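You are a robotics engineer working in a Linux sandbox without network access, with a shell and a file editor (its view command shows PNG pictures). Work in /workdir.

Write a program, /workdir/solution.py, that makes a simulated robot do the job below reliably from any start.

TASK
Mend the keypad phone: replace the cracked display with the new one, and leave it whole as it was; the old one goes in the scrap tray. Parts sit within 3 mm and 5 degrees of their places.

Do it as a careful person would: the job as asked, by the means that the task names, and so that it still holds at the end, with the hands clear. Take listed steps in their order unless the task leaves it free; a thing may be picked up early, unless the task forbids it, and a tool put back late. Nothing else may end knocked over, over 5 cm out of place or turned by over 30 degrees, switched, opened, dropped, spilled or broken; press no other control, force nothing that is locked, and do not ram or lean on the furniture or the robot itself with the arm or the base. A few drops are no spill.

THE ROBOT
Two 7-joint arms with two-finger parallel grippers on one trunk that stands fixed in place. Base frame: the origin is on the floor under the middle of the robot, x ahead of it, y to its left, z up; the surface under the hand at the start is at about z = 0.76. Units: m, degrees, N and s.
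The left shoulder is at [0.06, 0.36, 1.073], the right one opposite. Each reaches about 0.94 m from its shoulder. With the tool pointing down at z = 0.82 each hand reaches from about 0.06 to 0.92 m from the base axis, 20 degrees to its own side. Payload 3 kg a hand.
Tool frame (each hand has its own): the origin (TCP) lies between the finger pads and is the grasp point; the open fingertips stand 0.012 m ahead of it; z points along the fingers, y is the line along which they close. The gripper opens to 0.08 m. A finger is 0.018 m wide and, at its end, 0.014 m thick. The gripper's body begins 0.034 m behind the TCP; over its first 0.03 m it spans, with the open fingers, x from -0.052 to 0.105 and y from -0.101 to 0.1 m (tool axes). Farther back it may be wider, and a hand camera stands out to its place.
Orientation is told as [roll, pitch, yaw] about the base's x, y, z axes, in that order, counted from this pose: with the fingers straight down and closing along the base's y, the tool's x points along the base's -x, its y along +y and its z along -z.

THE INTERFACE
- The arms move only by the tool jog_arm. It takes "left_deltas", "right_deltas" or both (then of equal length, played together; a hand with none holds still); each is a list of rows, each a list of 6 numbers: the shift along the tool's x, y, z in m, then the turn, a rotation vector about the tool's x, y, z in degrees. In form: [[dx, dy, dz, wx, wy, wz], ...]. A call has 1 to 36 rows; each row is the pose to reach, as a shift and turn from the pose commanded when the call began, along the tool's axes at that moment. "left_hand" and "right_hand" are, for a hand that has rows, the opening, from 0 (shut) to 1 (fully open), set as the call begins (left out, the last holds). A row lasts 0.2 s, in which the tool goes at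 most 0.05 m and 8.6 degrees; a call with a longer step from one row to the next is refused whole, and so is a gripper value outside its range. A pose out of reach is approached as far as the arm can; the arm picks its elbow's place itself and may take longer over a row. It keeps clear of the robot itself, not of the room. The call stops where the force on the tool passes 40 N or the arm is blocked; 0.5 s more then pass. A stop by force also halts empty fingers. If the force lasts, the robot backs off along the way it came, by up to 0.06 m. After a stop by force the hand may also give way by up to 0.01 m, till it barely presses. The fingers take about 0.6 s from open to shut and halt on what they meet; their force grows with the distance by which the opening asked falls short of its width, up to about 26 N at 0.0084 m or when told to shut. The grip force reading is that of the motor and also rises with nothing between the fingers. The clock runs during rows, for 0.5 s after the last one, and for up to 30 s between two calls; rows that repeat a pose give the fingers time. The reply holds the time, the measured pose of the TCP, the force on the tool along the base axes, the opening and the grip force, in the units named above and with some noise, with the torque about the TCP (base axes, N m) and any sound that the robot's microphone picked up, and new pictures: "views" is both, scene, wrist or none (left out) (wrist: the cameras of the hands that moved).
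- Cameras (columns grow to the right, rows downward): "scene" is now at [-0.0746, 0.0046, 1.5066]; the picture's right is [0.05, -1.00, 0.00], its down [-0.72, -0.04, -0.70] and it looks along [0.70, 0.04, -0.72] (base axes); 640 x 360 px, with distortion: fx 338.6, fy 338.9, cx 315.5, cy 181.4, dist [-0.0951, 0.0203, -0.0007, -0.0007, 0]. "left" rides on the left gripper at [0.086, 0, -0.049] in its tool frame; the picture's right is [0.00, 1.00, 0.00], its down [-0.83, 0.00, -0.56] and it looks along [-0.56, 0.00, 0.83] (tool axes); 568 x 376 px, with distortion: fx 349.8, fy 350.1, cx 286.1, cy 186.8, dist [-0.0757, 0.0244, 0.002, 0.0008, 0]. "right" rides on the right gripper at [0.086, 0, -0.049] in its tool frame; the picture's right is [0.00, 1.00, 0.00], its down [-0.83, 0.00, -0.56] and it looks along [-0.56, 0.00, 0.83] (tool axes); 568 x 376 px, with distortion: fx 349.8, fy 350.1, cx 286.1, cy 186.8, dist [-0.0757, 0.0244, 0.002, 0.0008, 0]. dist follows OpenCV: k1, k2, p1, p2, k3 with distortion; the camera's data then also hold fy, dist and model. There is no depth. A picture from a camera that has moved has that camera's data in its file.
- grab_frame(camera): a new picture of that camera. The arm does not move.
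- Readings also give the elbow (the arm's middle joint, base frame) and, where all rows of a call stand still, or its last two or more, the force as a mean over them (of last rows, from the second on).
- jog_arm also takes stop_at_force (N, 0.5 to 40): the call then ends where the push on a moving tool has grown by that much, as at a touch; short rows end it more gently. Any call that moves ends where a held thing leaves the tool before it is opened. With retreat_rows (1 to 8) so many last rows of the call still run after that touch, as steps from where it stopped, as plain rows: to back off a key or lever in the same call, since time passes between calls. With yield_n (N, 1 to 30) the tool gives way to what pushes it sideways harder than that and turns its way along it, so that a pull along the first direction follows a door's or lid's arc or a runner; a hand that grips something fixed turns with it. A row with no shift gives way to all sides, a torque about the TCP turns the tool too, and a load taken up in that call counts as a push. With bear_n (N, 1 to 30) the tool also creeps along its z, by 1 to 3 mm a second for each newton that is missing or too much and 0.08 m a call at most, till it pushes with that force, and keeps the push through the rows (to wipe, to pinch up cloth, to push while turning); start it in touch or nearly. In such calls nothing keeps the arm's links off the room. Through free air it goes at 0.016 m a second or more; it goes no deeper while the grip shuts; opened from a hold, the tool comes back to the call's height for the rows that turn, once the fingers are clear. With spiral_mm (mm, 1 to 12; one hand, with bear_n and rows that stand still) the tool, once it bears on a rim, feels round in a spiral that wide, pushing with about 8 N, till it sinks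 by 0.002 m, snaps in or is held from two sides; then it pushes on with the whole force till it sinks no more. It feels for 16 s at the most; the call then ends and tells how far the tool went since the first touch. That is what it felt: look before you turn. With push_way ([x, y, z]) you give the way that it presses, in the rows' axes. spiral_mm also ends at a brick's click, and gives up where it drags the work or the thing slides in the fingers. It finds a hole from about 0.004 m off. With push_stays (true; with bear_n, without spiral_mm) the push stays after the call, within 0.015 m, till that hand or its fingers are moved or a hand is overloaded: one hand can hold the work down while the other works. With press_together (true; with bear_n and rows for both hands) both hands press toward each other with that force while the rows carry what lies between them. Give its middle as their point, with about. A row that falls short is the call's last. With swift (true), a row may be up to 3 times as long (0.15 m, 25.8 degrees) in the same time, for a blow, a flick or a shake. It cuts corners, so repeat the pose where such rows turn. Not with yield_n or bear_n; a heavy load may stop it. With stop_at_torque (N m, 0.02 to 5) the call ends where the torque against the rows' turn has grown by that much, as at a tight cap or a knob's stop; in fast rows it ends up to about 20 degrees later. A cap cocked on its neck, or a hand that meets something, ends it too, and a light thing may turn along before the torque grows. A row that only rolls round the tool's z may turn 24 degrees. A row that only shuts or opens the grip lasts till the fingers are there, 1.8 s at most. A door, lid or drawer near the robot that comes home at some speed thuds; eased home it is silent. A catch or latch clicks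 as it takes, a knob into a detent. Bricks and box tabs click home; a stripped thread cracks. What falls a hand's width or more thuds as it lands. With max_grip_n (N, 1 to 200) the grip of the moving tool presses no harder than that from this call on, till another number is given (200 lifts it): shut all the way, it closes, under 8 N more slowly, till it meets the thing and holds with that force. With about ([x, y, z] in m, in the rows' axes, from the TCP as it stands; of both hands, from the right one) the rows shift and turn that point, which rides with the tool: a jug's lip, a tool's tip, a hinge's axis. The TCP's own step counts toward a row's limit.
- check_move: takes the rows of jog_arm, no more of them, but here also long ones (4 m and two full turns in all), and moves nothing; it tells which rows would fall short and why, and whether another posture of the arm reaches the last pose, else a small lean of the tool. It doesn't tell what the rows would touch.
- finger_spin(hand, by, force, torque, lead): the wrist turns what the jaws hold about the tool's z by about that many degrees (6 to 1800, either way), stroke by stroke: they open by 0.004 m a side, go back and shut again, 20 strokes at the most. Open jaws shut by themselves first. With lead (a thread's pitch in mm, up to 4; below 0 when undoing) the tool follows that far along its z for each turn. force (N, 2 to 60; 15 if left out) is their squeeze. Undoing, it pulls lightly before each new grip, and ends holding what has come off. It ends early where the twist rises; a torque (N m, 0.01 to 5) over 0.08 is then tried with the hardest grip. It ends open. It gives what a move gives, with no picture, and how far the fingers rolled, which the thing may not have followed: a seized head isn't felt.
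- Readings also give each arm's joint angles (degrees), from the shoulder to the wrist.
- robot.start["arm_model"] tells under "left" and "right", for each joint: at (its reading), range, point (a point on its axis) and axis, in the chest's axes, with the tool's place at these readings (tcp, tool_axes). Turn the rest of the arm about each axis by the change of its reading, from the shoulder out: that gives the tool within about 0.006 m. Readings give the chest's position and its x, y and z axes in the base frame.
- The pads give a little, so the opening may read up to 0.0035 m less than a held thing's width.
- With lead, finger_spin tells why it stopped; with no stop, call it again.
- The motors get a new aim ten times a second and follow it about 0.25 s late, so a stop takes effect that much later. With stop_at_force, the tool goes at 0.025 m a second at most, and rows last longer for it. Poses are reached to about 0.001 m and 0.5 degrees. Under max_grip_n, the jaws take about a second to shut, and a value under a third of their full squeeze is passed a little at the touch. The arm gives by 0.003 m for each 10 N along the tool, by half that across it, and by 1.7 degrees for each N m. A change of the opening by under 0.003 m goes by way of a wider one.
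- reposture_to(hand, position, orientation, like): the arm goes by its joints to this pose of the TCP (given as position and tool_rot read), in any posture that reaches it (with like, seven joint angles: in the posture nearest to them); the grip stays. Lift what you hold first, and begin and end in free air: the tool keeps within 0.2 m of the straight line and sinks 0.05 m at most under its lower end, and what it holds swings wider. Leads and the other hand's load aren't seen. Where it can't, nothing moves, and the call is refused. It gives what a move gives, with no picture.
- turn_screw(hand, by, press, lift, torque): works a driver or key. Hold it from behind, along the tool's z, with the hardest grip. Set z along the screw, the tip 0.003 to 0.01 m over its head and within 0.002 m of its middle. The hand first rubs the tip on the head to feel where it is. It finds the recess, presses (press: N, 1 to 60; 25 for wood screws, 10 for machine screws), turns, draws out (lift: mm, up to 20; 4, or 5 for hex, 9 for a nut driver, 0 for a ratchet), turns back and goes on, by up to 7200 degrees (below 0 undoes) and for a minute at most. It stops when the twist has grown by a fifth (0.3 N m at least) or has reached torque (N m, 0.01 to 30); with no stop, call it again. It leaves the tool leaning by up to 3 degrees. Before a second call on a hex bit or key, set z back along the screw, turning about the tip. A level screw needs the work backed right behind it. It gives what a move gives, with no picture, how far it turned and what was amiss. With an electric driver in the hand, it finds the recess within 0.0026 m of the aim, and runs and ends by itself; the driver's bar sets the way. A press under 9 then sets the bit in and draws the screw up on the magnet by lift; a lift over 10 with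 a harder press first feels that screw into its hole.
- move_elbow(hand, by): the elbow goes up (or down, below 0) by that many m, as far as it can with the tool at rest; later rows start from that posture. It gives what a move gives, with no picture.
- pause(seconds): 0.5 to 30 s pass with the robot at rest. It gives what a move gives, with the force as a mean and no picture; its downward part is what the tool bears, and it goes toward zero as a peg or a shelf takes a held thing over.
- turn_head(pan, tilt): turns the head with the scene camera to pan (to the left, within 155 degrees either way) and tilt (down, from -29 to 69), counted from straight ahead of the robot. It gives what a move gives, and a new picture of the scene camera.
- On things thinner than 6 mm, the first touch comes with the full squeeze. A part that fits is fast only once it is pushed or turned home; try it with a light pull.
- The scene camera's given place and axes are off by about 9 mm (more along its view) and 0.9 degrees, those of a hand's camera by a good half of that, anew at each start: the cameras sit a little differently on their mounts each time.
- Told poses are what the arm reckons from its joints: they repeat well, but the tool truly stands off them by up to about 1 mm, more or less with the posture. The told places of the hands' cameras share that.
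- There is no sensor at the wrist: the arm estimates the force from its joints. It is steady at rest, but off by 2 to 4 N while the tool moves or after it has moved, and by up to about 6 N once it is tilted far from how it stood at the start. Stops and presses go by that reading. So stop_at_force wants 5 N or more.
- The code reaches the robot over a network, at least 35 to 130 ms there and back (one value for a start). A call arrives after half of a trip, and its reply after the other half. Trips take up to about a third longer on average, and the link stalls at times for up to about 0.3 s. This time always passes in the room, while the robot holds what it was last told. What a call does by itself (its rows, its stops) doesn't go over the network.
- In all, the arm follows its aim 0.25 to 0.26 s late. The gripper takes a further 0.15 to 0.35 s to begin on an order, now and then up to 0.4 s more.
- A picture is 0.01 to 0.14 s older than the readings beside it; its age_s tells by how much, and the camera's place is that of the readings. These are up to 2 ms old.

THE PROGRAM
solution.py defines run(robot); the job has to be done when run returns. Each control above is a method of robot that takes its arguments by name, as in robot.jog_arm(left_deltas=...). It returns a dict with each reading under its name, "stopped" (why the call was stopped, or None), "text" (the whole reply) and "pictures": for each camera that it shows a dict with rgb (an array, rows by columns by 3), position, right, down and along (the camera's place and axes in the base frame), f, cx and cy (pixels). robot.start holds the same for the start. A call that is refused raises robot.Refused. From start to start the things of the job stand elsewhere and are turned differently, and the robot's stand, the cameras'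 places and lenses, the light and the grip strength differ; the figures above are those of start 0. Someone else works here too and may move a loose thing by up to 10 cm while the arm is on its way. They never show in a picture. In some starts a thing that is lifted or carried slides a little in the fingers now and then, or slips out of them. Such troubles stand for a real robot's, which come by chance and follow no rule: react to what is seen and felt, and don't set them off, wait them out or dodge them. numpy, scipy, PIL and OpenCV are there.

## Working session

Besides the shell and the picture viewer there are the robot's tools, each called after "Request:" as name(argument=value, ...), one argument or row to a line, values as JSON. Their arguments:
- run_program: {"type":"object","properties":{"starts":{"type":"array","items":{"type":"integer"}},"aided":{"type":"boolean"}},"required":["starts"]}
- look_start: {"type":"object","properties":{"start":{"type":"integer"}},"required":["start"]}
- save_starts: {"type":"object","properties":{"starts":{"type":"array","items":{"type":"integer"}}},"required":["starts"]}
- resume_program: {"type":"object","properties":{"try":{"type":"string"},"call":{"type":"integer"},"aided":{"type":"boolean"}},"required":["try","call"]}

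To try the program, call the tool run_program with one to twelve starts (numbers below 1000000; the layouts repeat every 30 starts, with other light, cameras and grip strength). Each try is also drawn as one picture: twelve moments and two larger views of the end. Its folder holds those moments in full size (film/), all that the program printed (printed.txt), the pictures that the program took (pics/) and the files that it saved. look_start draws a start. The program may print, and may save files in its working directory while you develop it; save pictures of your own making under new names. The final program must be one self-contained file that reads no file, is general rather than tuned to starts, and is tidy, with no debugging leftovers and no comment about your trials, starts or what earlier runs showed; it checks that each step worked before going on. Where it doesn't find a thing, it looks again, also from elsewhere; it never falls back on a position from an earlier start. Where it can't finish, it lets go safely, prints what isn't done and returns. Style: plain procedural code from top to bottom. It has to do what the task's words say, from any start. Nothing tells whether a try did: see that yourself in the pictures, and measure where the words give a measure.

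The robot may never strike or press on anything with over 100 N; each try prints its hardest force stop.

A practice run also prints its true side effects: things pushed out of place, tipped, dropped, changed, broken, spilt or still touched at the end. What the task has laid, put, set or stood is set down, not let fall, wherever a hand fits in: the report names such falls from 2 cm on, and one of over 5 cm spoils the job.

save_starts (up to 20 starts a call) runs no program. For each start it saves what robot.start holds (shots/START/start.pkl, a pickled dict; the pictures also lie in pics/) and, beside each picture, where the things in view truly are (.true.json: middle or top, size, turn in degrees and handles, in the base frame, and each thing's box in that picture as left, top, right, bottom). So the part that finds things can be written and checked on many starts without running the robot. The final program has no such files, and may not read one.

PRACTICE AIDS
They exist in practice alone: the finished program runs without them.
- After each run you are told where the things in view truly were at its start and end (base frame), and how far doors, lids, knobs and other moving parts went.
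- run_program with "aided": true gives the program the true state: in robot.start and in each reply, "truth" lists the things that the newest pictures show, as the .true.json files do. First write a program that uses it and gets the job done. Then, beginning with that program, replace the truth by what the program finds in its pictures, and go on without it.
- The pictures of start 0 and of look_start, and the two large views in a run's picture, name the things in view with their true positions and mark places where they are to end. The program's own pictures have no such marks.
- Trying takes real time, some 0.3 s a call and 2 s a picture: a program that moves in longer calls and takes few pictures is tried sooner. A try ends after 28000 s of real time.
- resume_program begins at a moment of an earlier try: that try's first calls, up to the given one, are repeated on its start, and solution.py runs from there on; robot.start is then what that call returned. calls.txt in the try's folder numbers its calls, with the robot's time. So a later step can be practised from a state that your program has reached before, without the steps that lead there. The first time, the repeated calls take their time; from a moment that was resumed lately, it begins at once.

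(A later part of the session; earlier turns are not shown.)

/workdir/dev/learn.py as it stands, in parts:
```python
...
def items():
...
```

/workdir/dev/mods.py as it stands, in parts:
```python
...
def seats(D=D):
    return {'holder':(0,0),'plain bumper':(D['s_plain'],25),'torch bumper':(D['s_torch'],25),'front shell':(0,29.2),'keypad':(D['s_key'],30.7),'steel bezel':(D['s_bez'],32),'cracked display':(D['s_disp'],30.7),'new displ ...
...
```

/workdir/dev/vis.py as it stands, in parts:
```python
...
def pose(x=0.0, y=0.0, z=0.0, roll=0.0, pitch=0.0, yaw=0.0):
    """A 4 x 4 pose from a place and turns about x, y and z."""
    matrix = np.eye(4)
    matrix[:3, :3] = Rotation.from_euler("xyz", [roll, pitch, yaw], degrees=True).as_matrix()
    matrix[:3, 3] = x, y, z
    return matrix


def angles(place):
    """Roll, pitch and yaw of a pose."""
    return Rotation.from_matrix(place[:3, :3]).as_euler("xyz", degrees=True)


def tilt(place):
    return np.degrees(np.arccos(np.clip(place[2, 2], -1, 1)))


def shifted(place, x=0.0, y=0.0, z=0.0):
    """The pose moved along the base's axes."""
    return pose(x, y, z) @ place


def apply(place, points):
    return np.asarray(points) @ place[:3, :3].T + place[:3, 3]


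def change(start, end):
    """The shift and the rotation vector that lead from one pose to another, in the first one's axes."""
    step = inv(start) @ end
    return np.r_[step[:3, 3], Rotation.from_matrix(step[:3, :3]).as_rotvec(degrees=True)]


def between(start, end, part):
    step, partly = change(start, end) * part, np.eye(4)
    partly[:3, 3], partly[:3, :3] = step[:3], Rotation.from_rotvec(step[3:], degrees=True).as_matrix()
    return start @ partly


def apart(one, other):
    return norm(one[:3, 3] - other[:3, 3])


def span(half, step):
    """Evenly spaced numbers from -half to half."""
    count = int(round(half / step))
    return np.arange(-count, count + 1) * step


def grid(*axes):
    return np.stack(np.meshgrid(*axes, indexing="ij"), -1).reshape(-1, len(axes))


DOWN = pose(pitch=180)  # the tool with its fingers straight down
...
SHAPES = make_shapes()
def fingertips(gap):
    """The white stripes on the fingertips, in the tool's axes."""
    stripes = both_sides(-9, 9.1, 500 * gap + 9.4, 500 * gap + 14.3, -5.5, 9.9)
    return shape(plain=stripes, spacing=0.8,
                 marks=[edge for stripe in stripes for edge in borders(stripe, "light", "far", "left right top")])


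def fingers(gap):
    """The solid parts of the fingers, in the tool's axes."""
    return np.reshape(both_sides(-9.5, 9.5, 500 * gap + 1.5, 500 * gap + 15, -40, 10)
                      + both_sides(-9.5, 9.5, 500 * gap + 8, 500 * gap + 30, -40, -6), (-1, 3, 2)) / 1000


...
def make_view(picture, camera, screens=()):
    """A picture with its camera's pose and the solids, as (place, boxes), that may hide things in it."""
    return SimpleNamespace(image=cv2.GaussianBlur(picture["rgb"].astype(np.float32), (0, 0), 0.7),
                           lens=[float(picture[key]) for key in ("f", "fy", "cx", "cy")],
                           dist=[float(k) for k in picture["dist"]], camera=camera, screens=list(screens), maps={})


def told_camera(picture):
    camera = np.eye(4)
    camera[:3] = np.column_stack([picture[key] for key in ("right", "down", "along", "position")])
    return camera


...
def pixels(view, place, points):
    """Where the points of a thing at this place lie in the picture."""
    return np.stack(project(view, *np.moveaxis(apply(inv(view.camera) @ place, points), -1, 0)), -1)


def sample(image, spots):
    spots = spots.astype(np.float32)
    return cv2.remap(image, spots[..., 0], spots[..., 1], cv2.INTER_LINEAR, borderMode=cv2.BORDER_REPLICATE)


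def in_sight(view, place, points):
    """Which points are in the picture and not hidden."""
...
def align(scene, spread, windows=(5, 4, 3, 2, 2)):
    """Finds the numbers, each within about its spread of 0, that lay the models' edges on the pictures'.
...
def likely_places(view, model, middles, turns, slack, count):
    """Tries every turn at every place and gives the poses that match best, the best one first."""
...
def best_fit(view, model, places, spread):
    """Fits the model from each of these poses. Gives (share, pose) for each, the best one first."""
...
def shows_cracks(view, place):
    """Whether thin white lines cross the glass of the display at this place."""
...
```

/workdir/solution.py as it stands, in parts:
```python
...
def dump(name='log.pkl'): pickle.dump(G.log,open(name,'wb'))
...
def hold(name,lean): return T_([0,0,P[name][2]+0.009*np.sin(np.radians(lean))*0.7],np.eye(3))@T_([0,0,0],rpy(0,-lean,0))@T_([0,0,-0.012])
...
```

```bash
cd /workdir && cat > dev/job.py <<'E'
# ------------------------------------------------------------------ the parts and the bench

BENCH = 0.76
TRAY_FLOOR = 0.004
LANE = -0.15  # this far before the holder's middle the hand passes the leaflet that stands on its left
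TRAVEL = 0.83  # height of the empty tool on its way
CLEARANCE = 0.007  # of a carried part over other things


def part(width, seat, tip, carried=0.014, snaps=False, outward=0.0):
    """width: between the fingers; seat: x and z in the holder; tip: of the fingers over the foot;
    carried: height over bare bench; outward: how far from the phone's end it is lowered."""
    return SimpleNamespace(width=width, seat=pose(seat[0], 0, seat[1]), tip=tip, carried=carried, snaps=snaps,
                           outward=outward)


PARTS = {
    "plain bumper": part(0.059, (-0.062, 0.025), 0.006, snaps=True, outward=-0.0015),
    "torch bumper": part(0.059, (0.0607, 0.025), 0.006, snaps=True, outward=0.0015),
    "front shell": part(0.054, (-0.0006, 0.0294), 0.0018, snaps=True),
    "keypad": part(0.044, (-0.03, 0.0307), 0.002),
    "bezel": part(0.044, (0.0257, 0.032), 0.0008),
    "cracked display": part(0.04, (0.0253, 0.0307), 0.0021, carried=0.022),
    "new display": part(0.04, (0.0253, 0.0307), 0.0015, carried=0.022),
}
COVERS = ["plain bumper", "torch bumper", "front shell", "keypad", "bezel"]  # from the top down

SHOULDERS = {"left": (0.06, 0.36, 1.073), "right": (0.06, -0.36, 1.073)}
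PARKED = {"left": pose(0.45, 0.4, 1.02) @ DOWN, "right": pose(0.45, -0.4, 1.02) @ DOWN}
MOUNT = pose(0.086, 0, -0.049, -34.2, 0, 90)  # a hand's camera in the tool's axes, as designed


class Retry(Exception):
    """A step did not work, and is begun again from what is seen."""


class GiveUp(Exception):
    """The job cannot be finished."""


def level(place):
    return pose(*place[:3, 3], yaw=angles(place)[2])


def in_holder(job, place):
    return inv(job.places["holder"]) @ place


def footprint(name, place, room):
    """Points under a part and the fingers beside it, with some room all round."""
    model = SHAPES[name]
    xs = np.linspace(min(model.low[0], -0.009) - room, max(model.high[0], 0.009) + room, 24)
    return apply(place, grid(xs, span(model.high[1] + 0.016 + room, 0.004), [0]))


def highest_under(job, name, place, room):
    """Height of the highest known thing that a part at this place would lie or hang over."""
    points, top = footprint(name, level(place), room), job.places["holder"][2, 3]
    for other, other_place in job.places.items():
        if other != name:
            local = apply(inv(level(other_place)), points)[:, :2]
            for solid in SHAPES[other].solids:
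                if ((local > solid[:2, 0]) & (local < solid[:2, 1])).all(1).any():
                    top = max(top, apply(other_place, grid(*solid))[:, 2].max())
    return top


def free_spot(job, name, x, y, least_y=-0.2):
    """The place on bare bench, with room for the fingers, that is nearest to x, y from the holder."""
    model, holder = SHAPES[name], job.places["holder"]
    offsets = grid(span(0.03, 0.01), span(0.5, 0.01))
    for dx, dy in offsets[np.argsort(norm(offsets * (2, 1), axis=1))]:
        low = np.array([x + dx + model.low[0] - 0.004, y + dy - model.high[1] - 0.022])
        high = np.array([x + dx + model.high[0] + 0.004, y + dy + model.high[1] + 0.022])
        if y + dy >= least_y and (low > job.strip[0]).all() and (high < job.strip[1]).all():
            spot = holder @ pose(x + dx, y + dy)
            cluttered = ((job.clutter > low) & (job.clutter < high)).all(1).sum() > 20
            if not cluttered and highest_under(job, name, spot, 0.012) <= holder[2, 3]:
                return spot
    raise GiveUp(f"there is no room on the bench for the {name}")


# ------------------------------------------------------------------ moving


def measured(job, hand):
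    return pose(*job.reply[hand + "_position"], *job.reply[hand + "_tool_rot"]) @ DOWN


def gap(job, hand):
    return job.reply[hand + "_finger_gap"]


def jog(job, hand, poses, opening=None, **options):
    """One call to the arm. Keeps track of the pose it is commanded to, and tells if it got there."""
    start = job.aims[hand]
    if opening is not None:
        options[hand + "_hand"] = float(np.clip(opening / 0.08, 0, 1))
    options[hand + "_deltas"] = [change(start, place).tolist() for place in poses]
    job.reply = job.robot.jog_arm(**options)
    job.sounds += [line for line in job.reply["text"].splitlines() if line.startswith("heard")]
    stopped, now = job.reply["stopped"], measured(job, hand)
    if stopped and "row's line" in stopped:
        line = poses[-1][:3, 3] - start[:3, 3]
        job.aims[hand] = between(start, poses[-1], (now[:3, 3] - start[:3, 3]) @ line / max(line @ line, 1e-9))
    elif stopped or "out of reach" in job.reply["text"]:
        job.aims[hand] = now
    else:
        job.aims[hand] = poses[-1]
    return not stopped


def move(job, hand, *corners, step=0.04, **options):
    """Moves the tool straight from pose to pose, and tells if it got there without being stopped."""
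    poses = [job.aims[hand]]
    for corner in corners:
        start, way = poses[-1], change(poses[-1], corner)
        count = max(1, int(np.ceil(max(norm(way[:3]) / step, norm(way[3:]) / 7.5))))
        poses += [between(start, corner, (k + 1) / count) for k in range(count)]
    return all(jog(job, hand, poses[first:first + 36], **options) for first in range(1, len(poses), 36))


def settle(job, hand, **options):
    """Lets the tool come to rest in free air, and draws the commanded pose toward the measured one."""
    jog(job, hand, [job.aims[hand]] * 2, **options)
    job.aims[hand] = between(job.aims[hand], measured(job, hand), 0.5)


def set_fingers(job, hand, opening):
    jog(job, hand, [job.aims[hand]], opening=opening)


def way(job, start, end, step):
    """Poses from one place to another, by the lane where the straight way could meet the leaflet."""
    first, last = in_holder(job, start)[:2, 3], in_holder(job, end)[:2, 3]
    corners = [first, last]
    if max(first[1], last[1]) > 0.02 and abs(first[1] - last[1]) > 0.02:
        corners[1:1] = [(min(first[0], LANE), first[1]), (min(last[0], LANE), last[1])]
    corners = apply(job.places["holder"], np.column_stack([corners, np.zeros(len(corners))]))
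    lengths = np.r_[0, np.cumsum(norm(np.diff(corners, axis=0), axis=1))]
    poses = []
    for fraction in np.linspace(0, 1, int(lengths[-1] / step) + 2):
        poses.append(between(start, end, fraction))
        poses[-1][:2, 3] = [np.interp(fraction * lengths[-1], lengths, corners[:, axis]) for axis in (0, 1)]
    return poses


def travel(job, hand, goal, **options):
    """Takes the empty hand to a pose, over everything on the bench. The other hand makes way first."""
    other = "right" if hand == "left" else "left"
    if apart(job.aims[other], PARKED[other]) > 0.05 and goal is not PARKED[hand]:
        travel(job, other, PARKED[other])
    poses = way(job, job.aims[hand], goal, 0.04)
    for place in poses:
        place[2, 3] = max(place[2, 3], TRAVEL)
    if not move(job, hand, *poses, goal, step=0.045, **options):
        raise Retry("the arm was stopped on its way")


def reaches(hand, tool):
    """Whether the wrist, which sits behind and beside the tool, is within the arm's length."""
    wrist = tool[:3, 3] - 0.207 * tool[:3, 2] - SHOULDERS[hand]
    along = wrist @ tool[:3, 2]
    return np.hypot(norm(wrist - along * tool[:3, 2]) - 0.088, along) < 0.714


def grip_pose(name, place, lean):
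    """The tool's pose for holding a part, leaning so that the wrist is nearer to the robot."""
    tip = PARTS[name].tip + 0.0063 * abs(np.sin(np.radians(lean)))
    return place @ pose(z=tip, pitch=-lean) @ DOWN @ pose(z=-0.012)


def least_lean(hand, name, *places):
    """The least lean with which a hand reaches a part at all these places, or None."""
    for lean in range(15 if "bumper" in name else 9):
        if all(reaches(hand, grip_pose(name, level(place), lean)) for place in places):
            return lean
    return None


# ------------------------------------------------------------------ looking


def look(job, hand, sought=None):
    """A picture from the hand at rest. The fingers and the known things, but for the one sought, hide others."""
    settle(job, hand, views="wrist")
    tool = measured(job, hand)
    screens = [(place, SHAPES[name].solids) for name, place in job.places.items() if name != sought]
    return make_view(job.reply["pictures"][hand], tool @ job.mounts[hand], screens + [(tool, fingers(gap(job, hand)))])


def look_at(job, hand, point, distance, sought=None, opening=0.08):
    """A picture of a point on the bench, from as near to this distance as the arm gets."""
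    tool = shifted(DOWN, *(point - apply(DOWN @ MOUNT, (0, 0, distance))))
    while not reaches(hand, tool):
        inward = np.subtract(SHOULDERS[hand], tool[:3, 3])[:2]
        tool = shifted(tool, *(0.01 * inward / norm(inward)))
    travel(job, hand, tool, opening=opening)
    return look(job, hand, sought)


def calibrate(job, hand):
    """Finds how a hand's camera sits on its mount, from the fingertips at two openings."""
    pairs = []
    for opening in (0.03, 0.08):
        set_fingers(job, hand, opening)
        view = look(job, hand)
        view.camera, view.screens = MOUNT, []
        pairs.append((view, fingertips(gap(job, hand))))
    shifts = grid(span(0.016, 0.001), span(0.016, 0.001), span(0.03, 0.002)) @ MOUNT[:3, :3].T
    fits = []
    for shift in (shift for view, tips in pairs for shift in likely_places(view, tips, shifts, [pose()], 3, 2)):
        def tool_seen(numbers):
            return MOUNT @ inv(pose(*numbers)) @ inv(MOUNT) @ shift
        numbers, shares = align(lambda numbers: [(view, tips, tool_seen(numbers)) for view, tips in pairs],
                                (0.005, 0.005, 0.005, 0.5, 0.5, 0.5))
        fits.append((np.mean(shares), inv(tool_seen(numbers)) @ MOUNT))
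    share, job.mounts[hand] = max(fits, key=lambda fit: fit[0])
    job.tips[hand] = pairs
    return share > 0.55


def find_holder(job):
    """Finds the holder with the head's camera, then closely with the left hand's, which it helps to calibrate."""
    model = SHAPES["holder"]
    for pan, head_tilt in ((10, 45), (35, 45), (-20, 45), (10, 35), (10, 58)):
        job.reply = job.robot.turn_head(pan=pan, tilt=head_tilt)
        picture = job.reply["pictures"]["scene"]
        view = make_view(picture, told_camera(picture))
        middles = grid(np.arange(0.45, 1, 0.004), np.arange(-0.4, 0.6, 0.004), [BENCH])
        places = likely_places(view, model, middles, [pose(yaw=yaw) for yaw in span(10, 10)], 1, 6)
        share, rough = best_fit(view, model, places, (0.01, 0.01, 0.001, 0.1, 0.1, 2))[0]
        if share < 0.55:
            continue
        job.places["holder"] = rough = pose(*rough[:2, 3], BENCH, yaw=angles(rough)[2])
        view = look_at(job, "left", apply(rough, (-0.04, 0, 0)), 0.3, "holder")
        middles = rough[:3, 3] + grid(span(0.06, 0.002), span(0.06, 0.002), span(0.008, 0.008))
        places = likely_places(view, model, middles, [pose(yaw=yaw) for yaw in span(12, 4)], 3, 4)
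        share, holder = best_fit(view, model, places, (0.005, 0.005, 0.005, 1, 1, 2))[0]
        if share < 0.6:
            continue
        job.places["holder"] = holder = level(holder)
        views = [view, look_at(job, "left", apply(holder, (-0.01, 0, 0.02)), 0.2, "holder")]
        mount = job.mounts["left"]

        def scene(numbers):
            fix, place = pose(*numbers[:6]), holder @ pose(*numbers[6:9], yaw=numbers[9])
            return ([(view, model, view.camera @ inv(fix) @ inv(view.camera) @ place) for view in views]
                    + [(view, tips, MOUNT @ inv(mount @ fix)) for view, tips in job.tips["left"]])
        numbers = align(scene, (0.003, 0.003, 0.003, 1, 1, 1, 0.005, 0.005, 0.005, 1), (8, 6, 4, 3, 2, 2))[0]
        job.mounts["left"] = mount @ pose(*numbers[:6])
        job.places["holder"] = holder @ pose(*numbers[6:9], yaw=numbers[9])
        return
    raise GiveUp("the phone's holder was not found")


def survey(job):
    """Marks where the strip of bench before the holder and the leaflet is not bare wood."""
    holder = job.places["holder"]
    job.strip = np.array([(-0.228, -0.22), (-0.082, 0.52)])
    cells = grid(np.arange(*job.strip[:, 0], 0.002), np.arange(*job.strip[:, 1], 0.002), [0])
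    seen, marked = np.zeros((2, len(cells)), bool)
    for y in (0.32, -0.04):
        view = look_at(job, "left", apply(holder, (-0.12, y, 0)), 0.3)
        steep = np.hypot(*(cv2.Sobel(view.image, cv2.CV_32F, *order, scale=1 / 8) for order in ((1, 0), (0, 1))))
        shown = in_sight(view, holder, cells)
        marked |= shown & (sample(steep.max(2), pixels(view, holder, cells)[:, None])[:, 0] > 9)
        seen |= shown
    job.clutter = cells[marked | ~seen, :2]


def believable(job, view, name, place):
    """Whether a good match can be the thing itself rather than one that is like it."""
    height = place[2, 3] - job.places["holder"][2, 3]
    alike = [other for other in job.places if other != name and other.split()[-1] == name.split()[-1]]
    return (-0.008 < height < 0.06 and all(apart(place, job.places[other]) > 0.009 for other in alike)
            and ("display" not in name or shows_cracks(view, place) == (name == "cracked display")))


def recognise(job, view, name, places, least):
    """The best fit from these poses that is good enough and believable, or None."""
    for share, place in best_fit(view, SHAPES[name], places, (0.004, 0.004, 0.006, 8, 8, 5)):
        if share > least and believable(job, view, name, place):
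            return place
    return None


def find_near(job, view, name, guess, reach=0.012):
    """The pose of a thing that should be about at the guessed one, or None."""
    middles = guess[:3, 3] + grid(span(reach, 0.001), span(reach, 0.001), span(0.004, 0.002))
    turns = [pose(yaw=yaw) @ shifted(guess, *-guess[:3, 3]) for yaw in span(8, 4)]
    place = recognise(job, view, name, [guess] + likely_places(view, SHAPES[name], middles, turns, 3, 3), 0.5)
    if place is not None and tilt(place) < 3:
        place = best_fit(view, SHAPES[name], [level(place)], (0.002, 0.002, 0.002, 0.3, 0.3, 2))[0][1]
    return place


def find_anywhere(job, view, name, guess):
    """The pose of a thing that lies flat anywhere in the picture, or aslant near the guessed place, or None."""
    model, bench, yaw = SHAPES[name], job.places["holder"][2, 3], angles(guess)[2]
    middle = np.r_[guess[:2, 3], bench]
    middles = middle + grid(span(0.26, 0.003), span(0.3, 0.003), [0.004, 0.03][:1 if name == "tray" else 2])
    middles = middles[in_sight(SimpleNamespace(**{**vars(view), "screens": []}), pose(), middles)]
    turns = [pose(yaw=yaw + turn) for turn in span(90 if name == "tray" else 60, 7.5)]
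    place = recognise(job, view, name, likely_places(view, model, middles, turns, 3, 8), 0.68)
    if place is None and name != "tray":
        middles = middle + grid(span(0.075, 0.003), span(0.075, 0.003), (0.01, 0.028))
        turns = [pose(0, 0, 0, roll, pitch, yaw + turn)
                 for roll, pitch, turn in grid(span(36, 18), span(36, 18), span(30, 10))]
        place = recognise(job, view, name, likely_places(view, model, middles, turns, 3, 12), 0.62)
    return place


def search(job, name, guess):
    """Looks for a thing around a place, from one viewpoint after another, and notes where it is."""
    job.places.pop(name, None)
    for dx, dy, distance in ((0, 0, 0.24), (-0.04, 0, 0.3), (0, -0.14, 0.28), (0, 0.14, 0.28), (0.06, 0, 0.22),
                             (-0.1, 0, 0.22), (0, -0.28, 0.28), (0, 0.28, 0.28)):
        point = np.r_[guess[:2, 3] + (dx, dy), BENCH]
        hand = "left" if point[1] > -0.2 else "right"
        place = find_anywhere(job, look_at(job, hand, point, distance), name, guess)
        if place is not None:
            view = look_at(job, "left" if place[1, 3] > -0.2 else "right", place[:3, 3], 0.19)
            place = find_near(job, view, name, place)
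        if place is not None:
            job.places[name] = place
            return
    raise GiveUp(f"the {name} was not found")


# ------------------------------------------------------------------ handling


def check_held(job, hand, name):
    """Makes sure that the part is still between the fingers, else finds where it fell."""
    if gap(job, hand) < PARTS[name].width - 0.012:
        job.places[name] = level(measured(job, hand) @ job.hold)
        job.hold = None
        move(job, hand, shifted(job.aims[hand], z=0.04))
        search(job, name, job.places[name])
        raise Retry("it slipped out of the fingers")


def see_held(job, hand, name):
    """Measures how the part sits between the fingers, where it may slide and turn."""
    view = look(job, hand, name)
    check_held(job, hand, name)
    model, tool = SHAPES[name], measured(job, hand)
    guess = tool @ job.hold
    middles = guess[:3, 3] + grid(span(0.008, 0.001), [0], np.arange(-0.014, 0.005, 0.001)) @ guess[:3, :3].T
    turns = [shifted(guess, *-guess[:3, 3]) @ pose(pitch=pitch) for pitch in span(16, 4)]
    places = [guess] + likely_places(view, model, middles, turns, 2, 3)
    share, place = best_fit(view, model, places, (0.003, 0.001, 0.003, 0.5, 3, 1))[0]
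    if share > 0.4:
        job.hold = inv(tool) @ place
    job.places[name] = tool @ job.hold
    return view


def pick(job, hand, name, lean):
    """Grips a part and lifts it clear, looking at it from above and again just before the fingers close."""
    width = PARTS[name].width
    for _ in range(3):
        guess = job.places[name]
        grip = grip_pose(name, level(guess), lean)
        travel(job, hand, shifted(grip, z=max(0.03, TRAVEL - grip[2, 3])), opening=width + 0.012)
        place = find_near(job, look(job, hand, name), name, guess)
        if place is None:
            search(job, name, guess)
            raise Retry("it was not where it had been")
        job.places[name] = place
        if apart(place, guess) < 0.003:
            break
    grip = grip_pose(name, level(place), lean)
    move(job, hand, shifted(grip, z=0.022), step=0.02)
    move(job, hand, grip, step=0.015, stop_at_force=8)
    place = find_near(job, look(job, hand, name), name, place, 0.005)
    if place is None:
        move(job, hand, shifted(job.aims[hand], z=0.04))
        search(job, name, job.places[name])
        raise Retry("it was moved while the hand came down")
    if name not in job.seats:
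        job.seats[name] = place
    grip = grip_pose(name, level(place), lean)
    if apart(grip, measured(job, hand)) > 0.0006:
        move(job, hand, grip, step=0.003, stop_at_force=8)
    set_fingers(job, hand, 0)
    job.places[name], job.hold = place, inv(measured(job, hand)) @ place
    job.hold[1, 3] = 0
    rise = highest_under(job, name, place, 0.004) + CLEARANCE - place[2, 3]
    move(job, hand, shifted(job.aims[hand], z=0.006), step=0.003)
    move(job, hand, shifted(job.aims[hand], z=max(rise, PARTS[name].carried) - 0.006), step=0.01)
    see_held(job, hand, name)


def carry(job, hand, name, goal):
    """Carries the held part to just over a place, low but clear of all on the way, and looks at it there."""
    poses = way(job, job.aims[hand] @ job.hold, goal, 0.025)
    floor = job.places["holder"][2, 3] + PARTS[name].carried
    heights = np.array([max(highest_under(job, name, place, 0.006) + CLEARANCE, floor) for place in poses])
    for k, place in enumerate(poses):
        place[2, 3] = heights[max(k - 1, 0):k + 2].max()
    arrived = move(job, hand, *(place @ inv(job.hold) for place in poses), step=0.03)
    check_held(job, hand, name)
    if not arrived:
        raise Retry("the arm was stopped on its way")
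    return see_held(job, hand, name)


def lower(job, hand, name, goal, force=5):
    """Lowers the held part till it touches. Gives how far over its goal it then stands, or None if it met nothing."""
    beyond = shifted(goal @ inv(job.hold), z=-0.004)
    touched = not move(job, hand, beyond, step=0.002, stop_at_force=force)
    check_held(job, hand, name)
    return (measured(job, hand) @ job.hold)[2, 3] - goal[2, 3] if touched else None


def release(job, hand, name):
    """Lets go of the part, rises, and sees where it has stayed."""
    guess, job.hold = measured(job, hand) @ job.hold, None
    job.places[name] = guess
    set_fingers(job, hand, PARTS[name].width + 0.009)
    move(job, hand, shifted(job.aims[hand], z=max(0.03, TRAVEL - job.aims[hand][2, 3])), step=0.015)
    view = look(job, hand, name)
    place = find_near(job, view, name, guess, 0.006)
    if place is None:
        search(job, name, guess)
    else:
        job.places[name] = place
    return view


def lay_down(job, hand, name, spot):
    """Sets the held part down on the bench."""
    carry(job, hand, name, spot)
    for force in (5, 8):
        height = lower(job, hand, name, spot, force)
        if height is None or height < 0.003:
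            break
    if height is None:
        see_held(job, hand, name)
        lower(job, hand, name, shifted(spot, z=-0.006))
    release(job, hand, name)


def tray_spot(job):
    """The middle of the tray's floor, turned as little as the tray's sides allow."""
    tray = job.places["tray"]
    return pose(*tray[:2, 3], job.places["holder"][2, 3] + TRAY_FLOOR, yaw=(angles(tray)[2] + 55) % 90 - 55)


def lay_in_tray(job, hand, name):
    """Sets the held part down in the tray, if that is still there."""
    view = carry(job, hand, name, tray_spot(job))
    view.screens = [(job.places[name], SHAPES[name].solids), view.screens[-1]]
    tray = find_near(job, view, "tray", job.places["tray"])
    if tray is None:
        guess = job.places.pop("tray")
        lay_down(job, hand, name, free_spot(job, name, LANE - 0.015, 0))
        search(job, "tray", guess)
        raise Retry("the tray was not where it had been")
    job.places["tray"] = tray
    move(job, hand, shifted(tray_spot(job), z=0.018) @ inv(job.hold))
    if lower(job, hand, name, tray_spot(job)) is None:
        see_held(job, hand, name)
        lower(job, hand, name, shifted(tray_spot(job), z=-0.006))
    view = release(job, hand, name)
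    view.screens = [view.screens[-1]]
    tray = find_near(job, view, "tray", tray)
    if tray is None:
        search(job, "tray", job.places["tray"])


def fit(job, hand, name):
    """Lowers the held part into its seat and presses it home, shifting it a little each time it catches."""
    seat, details = job.seats[name], PARTS[name]
    carry(job, hand, name, seat)
    above = job.places[name][2, 3] - seat[2, 3]
    for dx, dy in ((0, 0), (0, 0), (0, 0.0006), (0, -0.0006), (0.0007, 0), (-0.0007, 0)):
        goal = seat @ pose(dx + details.outward, dy)
        for _ in range(3):
            move(job, hand, shifted(goal, z=above) @ inv(job.hold), step=0.01)
            settle(job, hand)
            if apart(measured(job, hand) @ job.hold, shifted(goal, z=above)) < 0.0005:
                break
        job.sounds.clear()
        height = lower(job, hand, name, goal)
        if height is not None and height < 0.004:
            inward = seat[:3, 0] * -details.outward * (not job.sounds)
            move(job, hand, shifted(job.aims[hand], *inward[:2], -0.003), step=0.001)
            move(job, hand, shifted(job.aims[hand], z=0.0025))
        see_held(job, hand, name)
        off = change(seat, job.places[name])
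        print(f"   {name} offered at {dx}, {dy}: height {height}, off {np.round(off * [1e3, 1e3, 1e3, 1, 1, 1], 1)}", job.sounds)
        if any("snap" in sound for sound in job.sounds) if details.snaps else off[2] < 0.0007:
            release(job, hand, name)
            return
        move(job, hand, shifted(job.aims[hand], z=max(above - off[2], 0.003)), step=0.005)
        see_held(job, hand, name)
    raise Retry("it did not go into its seat")


def is_done(job, name, goal):
    """Whether a part lies at its goal: on the bench clear of the holder, in the tray or in its seat."""
    place = job.places[name]
    if goal == "seat":
        off = change(job.seats[name], place)
        return norm(off[:3]) < 0.002 and norm(off[3:]) < 3
    if goal == "tray":
        return np.abs((inv(job.places["tray"]) @ place)[:2, 3]).max() < 0.025 and tilt(place) < 5
    return apart(place, job.spots[name]) < 0.01 and tilt(place) < 5


def bring(job, name, goal):
    """Takes a part to its goal ("bench", "tray" or "seat"), by way of the bench where one move won't do."""
    for _ in range(10):
        try:
            if job.hold is not None:
                lay_down(job, job.hand, name, job.spots[name])
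            source = job.places[name]
            target = {"bench": job.spots, "seat": job.seats}[goal][name] if goal != "tray" else tray_spot(job)
            hands = ["left"] if goal == "seat" else ["left", "right"]
            direct = [hand for hand in hands if least_lean(hand, name, source, target) is not None]
            if not direct or tilt(source) > 5:
                target = job.spots[name] = free_spot(job, name, *in_holder(job, job.spots[name])[:2, 3])
                hands = [hand for hand in SHOULDERS if least_lean(hand, name, source, target) is not None]
                if not hands:
                    raise GiveUp(f"the {name} is out of reach")
            job.hand = hand = (direct or hands)[0]
            pick(job, hand, name, least_lean(hand, name, source, target))
            if target is job.spots[name]:
                lay_down(job, hand, name, target)
            elif goal == "tray":
                lay_in_tray(job, hand, name)
            else:
                fit(job, hand, name)
            if is_done(job, name, goal):
                return
        except Retry as trouble:
            print(f"{name}: {trouble}")
    raise GiveUp(f"the {name} did not get to its {goal}")


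# ------------------------------------------------------------------ the job


def get_ready(job):
    """Calibrates the hands' cameras, finds everything and chooses where the parts will lie."""
    for hand in PARKED:
        move(job, hand, PARKED[hand])
    for hand in PARKED:
        if not calibrate(job, hand):
            raise GiveUp(f"the {hand} camera does not show its fingertips")
    find_holder(job)
    holder = job.places["holder"]
    for name in COVERS + ["cracked display"]:
        job.places[name] = holder @ PARTS[name].seat
    survey(job)
    search(job, "tray", holder @ pose(-0.1, -0.15))
    search(job, "new display", holder @ pose(-0.05, -0.13))
    seated = dict(job.places)
    job.spots["cracked display"] = job.spots["new display"] = free_spot(job, "new display", LANE - 0.015, -0.01)
    y = in_holder(job, job.spots["new display"])[1, 3]
    for name, x, step in (("bezel", -0.16, 0.08), ("keypad", -0.16, 0.08), ("front shell", -0.155, 0.085),
                          ("torch bumper", -0.145, 0.095), ("plain bumper", -0.195, 0)):
        y = max(y, 0) + step
        job.places[name] = job.spots[name] = free_spot(job, name, x, y, least_y=y)
        y = in_holder(job, job.spots[name])[1, 3]
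    job.places = seated


def run(robot):
    job = SimpleNamespace(robot=robot, reply=robot.start, sounds=[], hand="left", hold=None, aims={}, tips={},
                          mounts={hand: MOUNT for hand in PARKED}, places={}, spots={}, seats={})
    job.aims = {hand: measured(job, hand) for hand in PARKED}
    steps = [(name, "bench") for name in COVERS] + [("cracked display", "tray"), ("new display", "seat")]
    steps += [(name, "seat") for name in reversed(COVERS)]
    try:
        get_ready(job)
        while steps:
            if steps[0][0] == "new display":
                job.seats["new display"] = job.seats["cracked display"]
            bring(job, *steps[0])
            print("done: {} to its {}".format(*steps.pop(0)))
    except (GiveUp, Retry, robot.Refused) as trouble:
        print(f"stopped: {trouble}")
        print("not done: " + ", ".join(f"{name} to its {goal}" for name, goal in steps))
    for hand in PARKED:
        travel(job, hand, PARKED[hand])
E
cat > dev/tail.py <<'E'


# ======== development logging
import pickle, time, traceback, builtins, sys
LOG=[]; CUR={}; TXT=[]; TRUE={}
def dprint(*a):
    TXT.append(f"[{CUR.get('n',0)} t{CUR.get('t')} p{len(LOG)-1}] "+' '.join(map(str,a)))
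print=dprint
def fmt(T): return 'None' if T is None else str(np.round(np.r_[T[:3,3]*1000,angles(T)],1).tolist())
def truepose(name):
    t=TRUE.get({'bezel':'steel bezel','tray':'scrap tray','holder':'front shell'}.get(name,name))
    if not t: return ''
    T=pose(*t['centre'][:2],t['foot_top_z'][0],yaw=t['yaw']+90)@pose(0.004 if name=='bezel' else 0)
    return f"TRUE {np.round(T[:3,3]*1000,0).tolist()} yaw {t['yaw']+90} tilt {t['tilt']}"
class Proxy:
    def __init__(s,r): s._r=r; s.start=r.start; s.Refused=r.Refused; s.note(r.start,'start')
    def note(s,r,what,kw={}):
        CUR['t']=r.get('time_s')
        for t in r.get('truth') or []: TRUE[t['name']]=t
        stack=[f.name for f in traceback.extract_stack() if f.name in FUNCS]
        if r.get('pictures'):
            j=CUR.get('job')
            LOG.append(dict(n=CUR.get('n',0),stack=stack,name=CUR.get('name'),reply={k:v for k,v in r.items() if k not in('text','arm_model')},
                            places=dict(j.places) if j else {},mounts=dict(j.mounts) if j else {},hold=j.hold if j else None,fits=[]))
        st=r.get('stopped') or ''; tx=r.get('text','')
        extra=[l for l in tx.split('\n') if l.startswith('heard') or 'reach' in l or 'short' in l]
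        if (st and 'as much as was asked' not in st) or extra: dprint('   *','/'.join(stack),st[:110],extra)
        h='right' if 'right_deltas' in kw else 'left'
        if h+'_position' in r: CALLS.append(f"{CUR.get('n',0)} t{r['time_s']} {'/'.join(stack)} {h} {r[h+'_position']} {r[h+'_tool_rot']} F{r[h+'_wrist_force']} gap {r[h+'_finger_gap']} {'TOUCH' if 'as much' in st else st[:60]} {extra or ''}")
    def __getattr__(s,k):
        def f(**kw):
            r=getattr(s._r,k)(**kw); CUR['n']=CUR.get('n',0)+1; s.note(r,k,kw); return r
        return f
CALLS=[]
FUNCS={k for k,v in list(globals().items()) if callable(v) and getattr(v,'__module__',None)==run.__module__ and k not in('run','jog','move','settle','look','Proxy','dprint','fmt','truepose')}
def wrap(fname,after):
    g=globals()[fname]
    def w(*a,**k):
        out=g(*a,**k); after(out,*a,**k); return out
    globals()[fname]=w
_jog=jog
def jog(job,*a,**k): CUR['job']=job; return _jog(job,*a,**k)
_bring=bring
def bring(job,name,goal): CUR['name']=name; dprint('=====',name,goal); return _bring(job,name,goal)
def _bf(out,view,model,places,spread):
    CUR['share']=[round(float(s),2) for s,_ in out[:4]]
    if LOG and out: LOG[-1]['fits'].append(([n for n,m in SHAPES.items() if m is model][0],out[0][0],out[0][1]))
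wrap('best_fit',_bf)
wrap('recognise',lambda out,job,view,name,places,least: CUR.update(rec=CUR['share']))
wrap('find_near',lambda out,job,view,name,guess,reach=0: dprint('  near',name,fmt(out),CUR.get('rec'),truepose(name)))
wrap('find_anywhere',lambda out,job,view,name,guess: dprint('  anywhere',name,fmt(out),CUR.get('rec'),truepose(name)))
wrap('see_held',lambda out,job,hand,name: dprint('  held',name,fmt(inv(DOWN)@job.hold),CUR['share'],'at',fmt(job.places[name]),truepose(name)))
wrap('calibrate',lambda out,job,hand: dprint('  mount',hand,fmt(inv(MOUNT)@job.mounts[hand]),out))
wrap('find_holder',lambda out,job: dprint('  holder',fmt(job.places['holder']),truepose('holder'),'mount',fmt(inv(MOUNT)@job.mounts['left'])))
wrap('get_ready',lambda out,job: dprint('  spots',{n:np.round(in_holder(job,s)[:2,3],3).tolist() for n,s in job.spots.items()},len(job.clutter)))
wrap('lower',lambda out,job,hand,name,goal,force=5: dprint('  lower',name,out and round(out*1000,1)))
_run=run
def run(robot):
    t=time.process_time()
    try: _run(Proxy(robot))
    except Exception: dprint('EXCEPTION',traceback.format_exc())
    j=CUR.get('job')
    for e in LOG:
        for p in e['reply']['pictures'].values(): p['rgb']=cv2.imencode('.png',p['rgb'])[1]
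    pickle.dump(dict(log=LOG,clutter=getattr(j,'clutter',None),seats=j.seats,spots=j.spots),open('log2.pkl','wb'))
    open('trace.txt','w').write('\n'.join(TXT)+'\n'); open('moves.txt','w').write('\n'.join(CALLS)+'\n')
    builtins.print('cpu',round(time.process_time()-t),'t',CUR['t'],'done',sum('done: ' in l and 'not done' not in l for l in TXT),[l[-90:] for l in TXT if 'stopped:' in l or 'EXCEPTION' in l])
E
cat > mk.sh <<'E'
#!/bin/bash
# builds solution.py; "final" leaves the development logging out
if [ "$1" = final ]; then cat dev/vis.py dev/job.py > solution.py; else cat dev/vis.py dev/job.py dev/tail.py $1 > solution.py; fi
python3 -m py_compile solution.py
E
./mk.sh; df -h . | tail -1; du -sh runs
```

```text
/dev/vda        252G  2.9G   79G   4% /
1.1G	runs
```

Request:
run_program(
  starts=[0,2],
  aided=true,
)

```text
start 0: the program ran to its end; ended at 376 s after 264 calls; force stops 0; side effects: none; picture: runs/012_start0/film.png
truly, at the start (base frame, m): new display middle [0.592, 0.028, 0.776], turned -123.0 degrees; steel bezel middle [0.712, 0.145, 0.794], turned -90.0 degrees; keypad middle [0.66, 0.145, 0.796], turned -90.0 degrees; phone chassis middle [0.69, 0.145, 0.786], turned -90.0 degrees; front shell middle [0.69, 0.145, 0.794], turned -90.0 degrees; torch bumper middle [0.751, 0.145, 0.795], turned -90.0 degrees; plain bumper middle [0.628, 0.145, 0.794], turned -90.0 degrees; cracked display middle [0.716, 0.145, 0.793], turned -90.0 degrees; scrap top [0.578, -0.143, 0.764], turned -77.0 degrees; scrap tray middle [0.578, -0.143, 0.77], turned -77.0 degrees; display rest middle [0.592, 0.028, 0.766], turned -123.0 degrees; charging plug middle [0.673, -0.23, 0.763], turned -90.0 degrees; charging cable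 middle [0.641, -0.313, 0.763]; phone with a flat battery middle [0.8, -0.16, 0.764], turned 90.0 degrees; spare battery middle [0.815, -0.09, 0.763], turned -90.0 degrees; spare battery middle [0.815, -0.025, 0.763], turned -90.0 degrees
truly, at the end (base frame, m): new display middle [0.716, 0.144, 0.793], turned -90.0 degrees; steel bezel middle [0.712, 0.144, 0.794], turned -90.0 degrees; keypad middle [0.659, 0.145, 0.796], turned -90.0 degrees; front shell middle [0.69, 0.145, 0.794], turned -90.0 degrees; torch bumper middle [0.751, 0.145, 0.795], turned -90.0 degrees; plain bumper middle [0.628, 0.145, 0.794], turned -90.0 degrees; cracked display middle [0.579, -0.142, 0.766], turned -77.0 degrees; scrap top [0.579, -0.143, 0.764], turned -77.0 degrees; charging cable middle [0.641, -0.313, 0.763]; leaflet middle [0.74, 0.555, 0.862], turned -79.0 degrees; charging plug middle [0.673, -0.23, 0.763], turned -90.0 degrees; bench charger middle [0.74, -0.46, 0.777], turned -90.0 degrees; scrap tray middle [0.579, -0.143, 0.77], turned -77.0 degrees
cpu 11 t 376.1 done 12 []

start 2: the program ran to its end; ended at 209 s after 145 calls; force stops 0; side effects: none; picture: runs/012_start2/film.png
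truly, at the start (base frame, m): new display middle [0.664, 0.05, 0.776], turned -73.0 degrees; steel bezel middle [0.762, 0.145, 0.794], turned -90.0 degrees; keypad middle [0.71, 0.145, 0.796], turned -90.0 degrees; phone chassis middle [0.74, 0.145, 0.786], turned -90.0 degrees; front shell middle [0.74, 0.145, 0.794], turned -90.0 degrees; torch bumper middle [0.801, 0.145, 0.795], turned -90.0 degrees; plain bumper middle [0.678, 0.145, 0.794], turned -90.0 degrees; cracked display middle [0.766, 0.145, 0.793], turned -90.0 degrees; scrap top [0.626, -0.134, 0.764], turned -86.0 degrees; scrap tray middle [0.626, -0.134, 0.77], turned -86.0 degrees; charging cable middle [0.691, -0.313, 0.763]; charging plug middle [0.723, -0.23, 0.763], turned -90.0 degrees; phone with a flat battery middle [0.85, -0.16, 0.764], turned 90.0 degrees; bench charger middle [0.79, -0.46, 0.777], turned -90.0 degrees; display rest middle [0.664, 0.05, 0.766], turned -73.0 degrees; spare battery middle [0.865, -0.09, 0.763], turned -90.0 degrees
truly, at the end (base frame, m): new display middle [0.664, 0.05, 0.776], turned -73.0 degrees; steel bezel middle [0.762, 0.145, 0.794], turned -90.0 degrees; keypad middle [0.71, 0.145, 0.796], turned -90.0 degrees; phone chassis middle [0.74, 0.145, 0.786], turned -90.0 degrees; front shell middle [0.74, 0.145, 0.794], turned -90.0 degrees; torch bumper middle [0.801, 0.145, 0.795], turned -90.0 degrees; plain bumper middle [0.546, 0.485, 0.768], turned -90.0 degrees; cracked display middle [0.766, 0.145, 0.793], turned -90.0 degrees; scrap top [0.626, -0.134, 0.764], turned -86.0 degrees; charging cable middle [0.691, -0.313, 0.763]; scrap tray middle [0.626, -0.134, 0.77], turned -86.0 degrees; leaflet middle [0.783, 0.556, 0.862], turned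 -86.0 degrees; charging plug middle [0.723, -0.23, 0.763], turned -90.0 degrees; bench charger middle [0.79, -0.46, 0.777], turned -90.0 degrees
cpu 18 t 209.1 done 1 ['[143 t204.2 p58] stopped: the torch bumper did not get to its bench']
```

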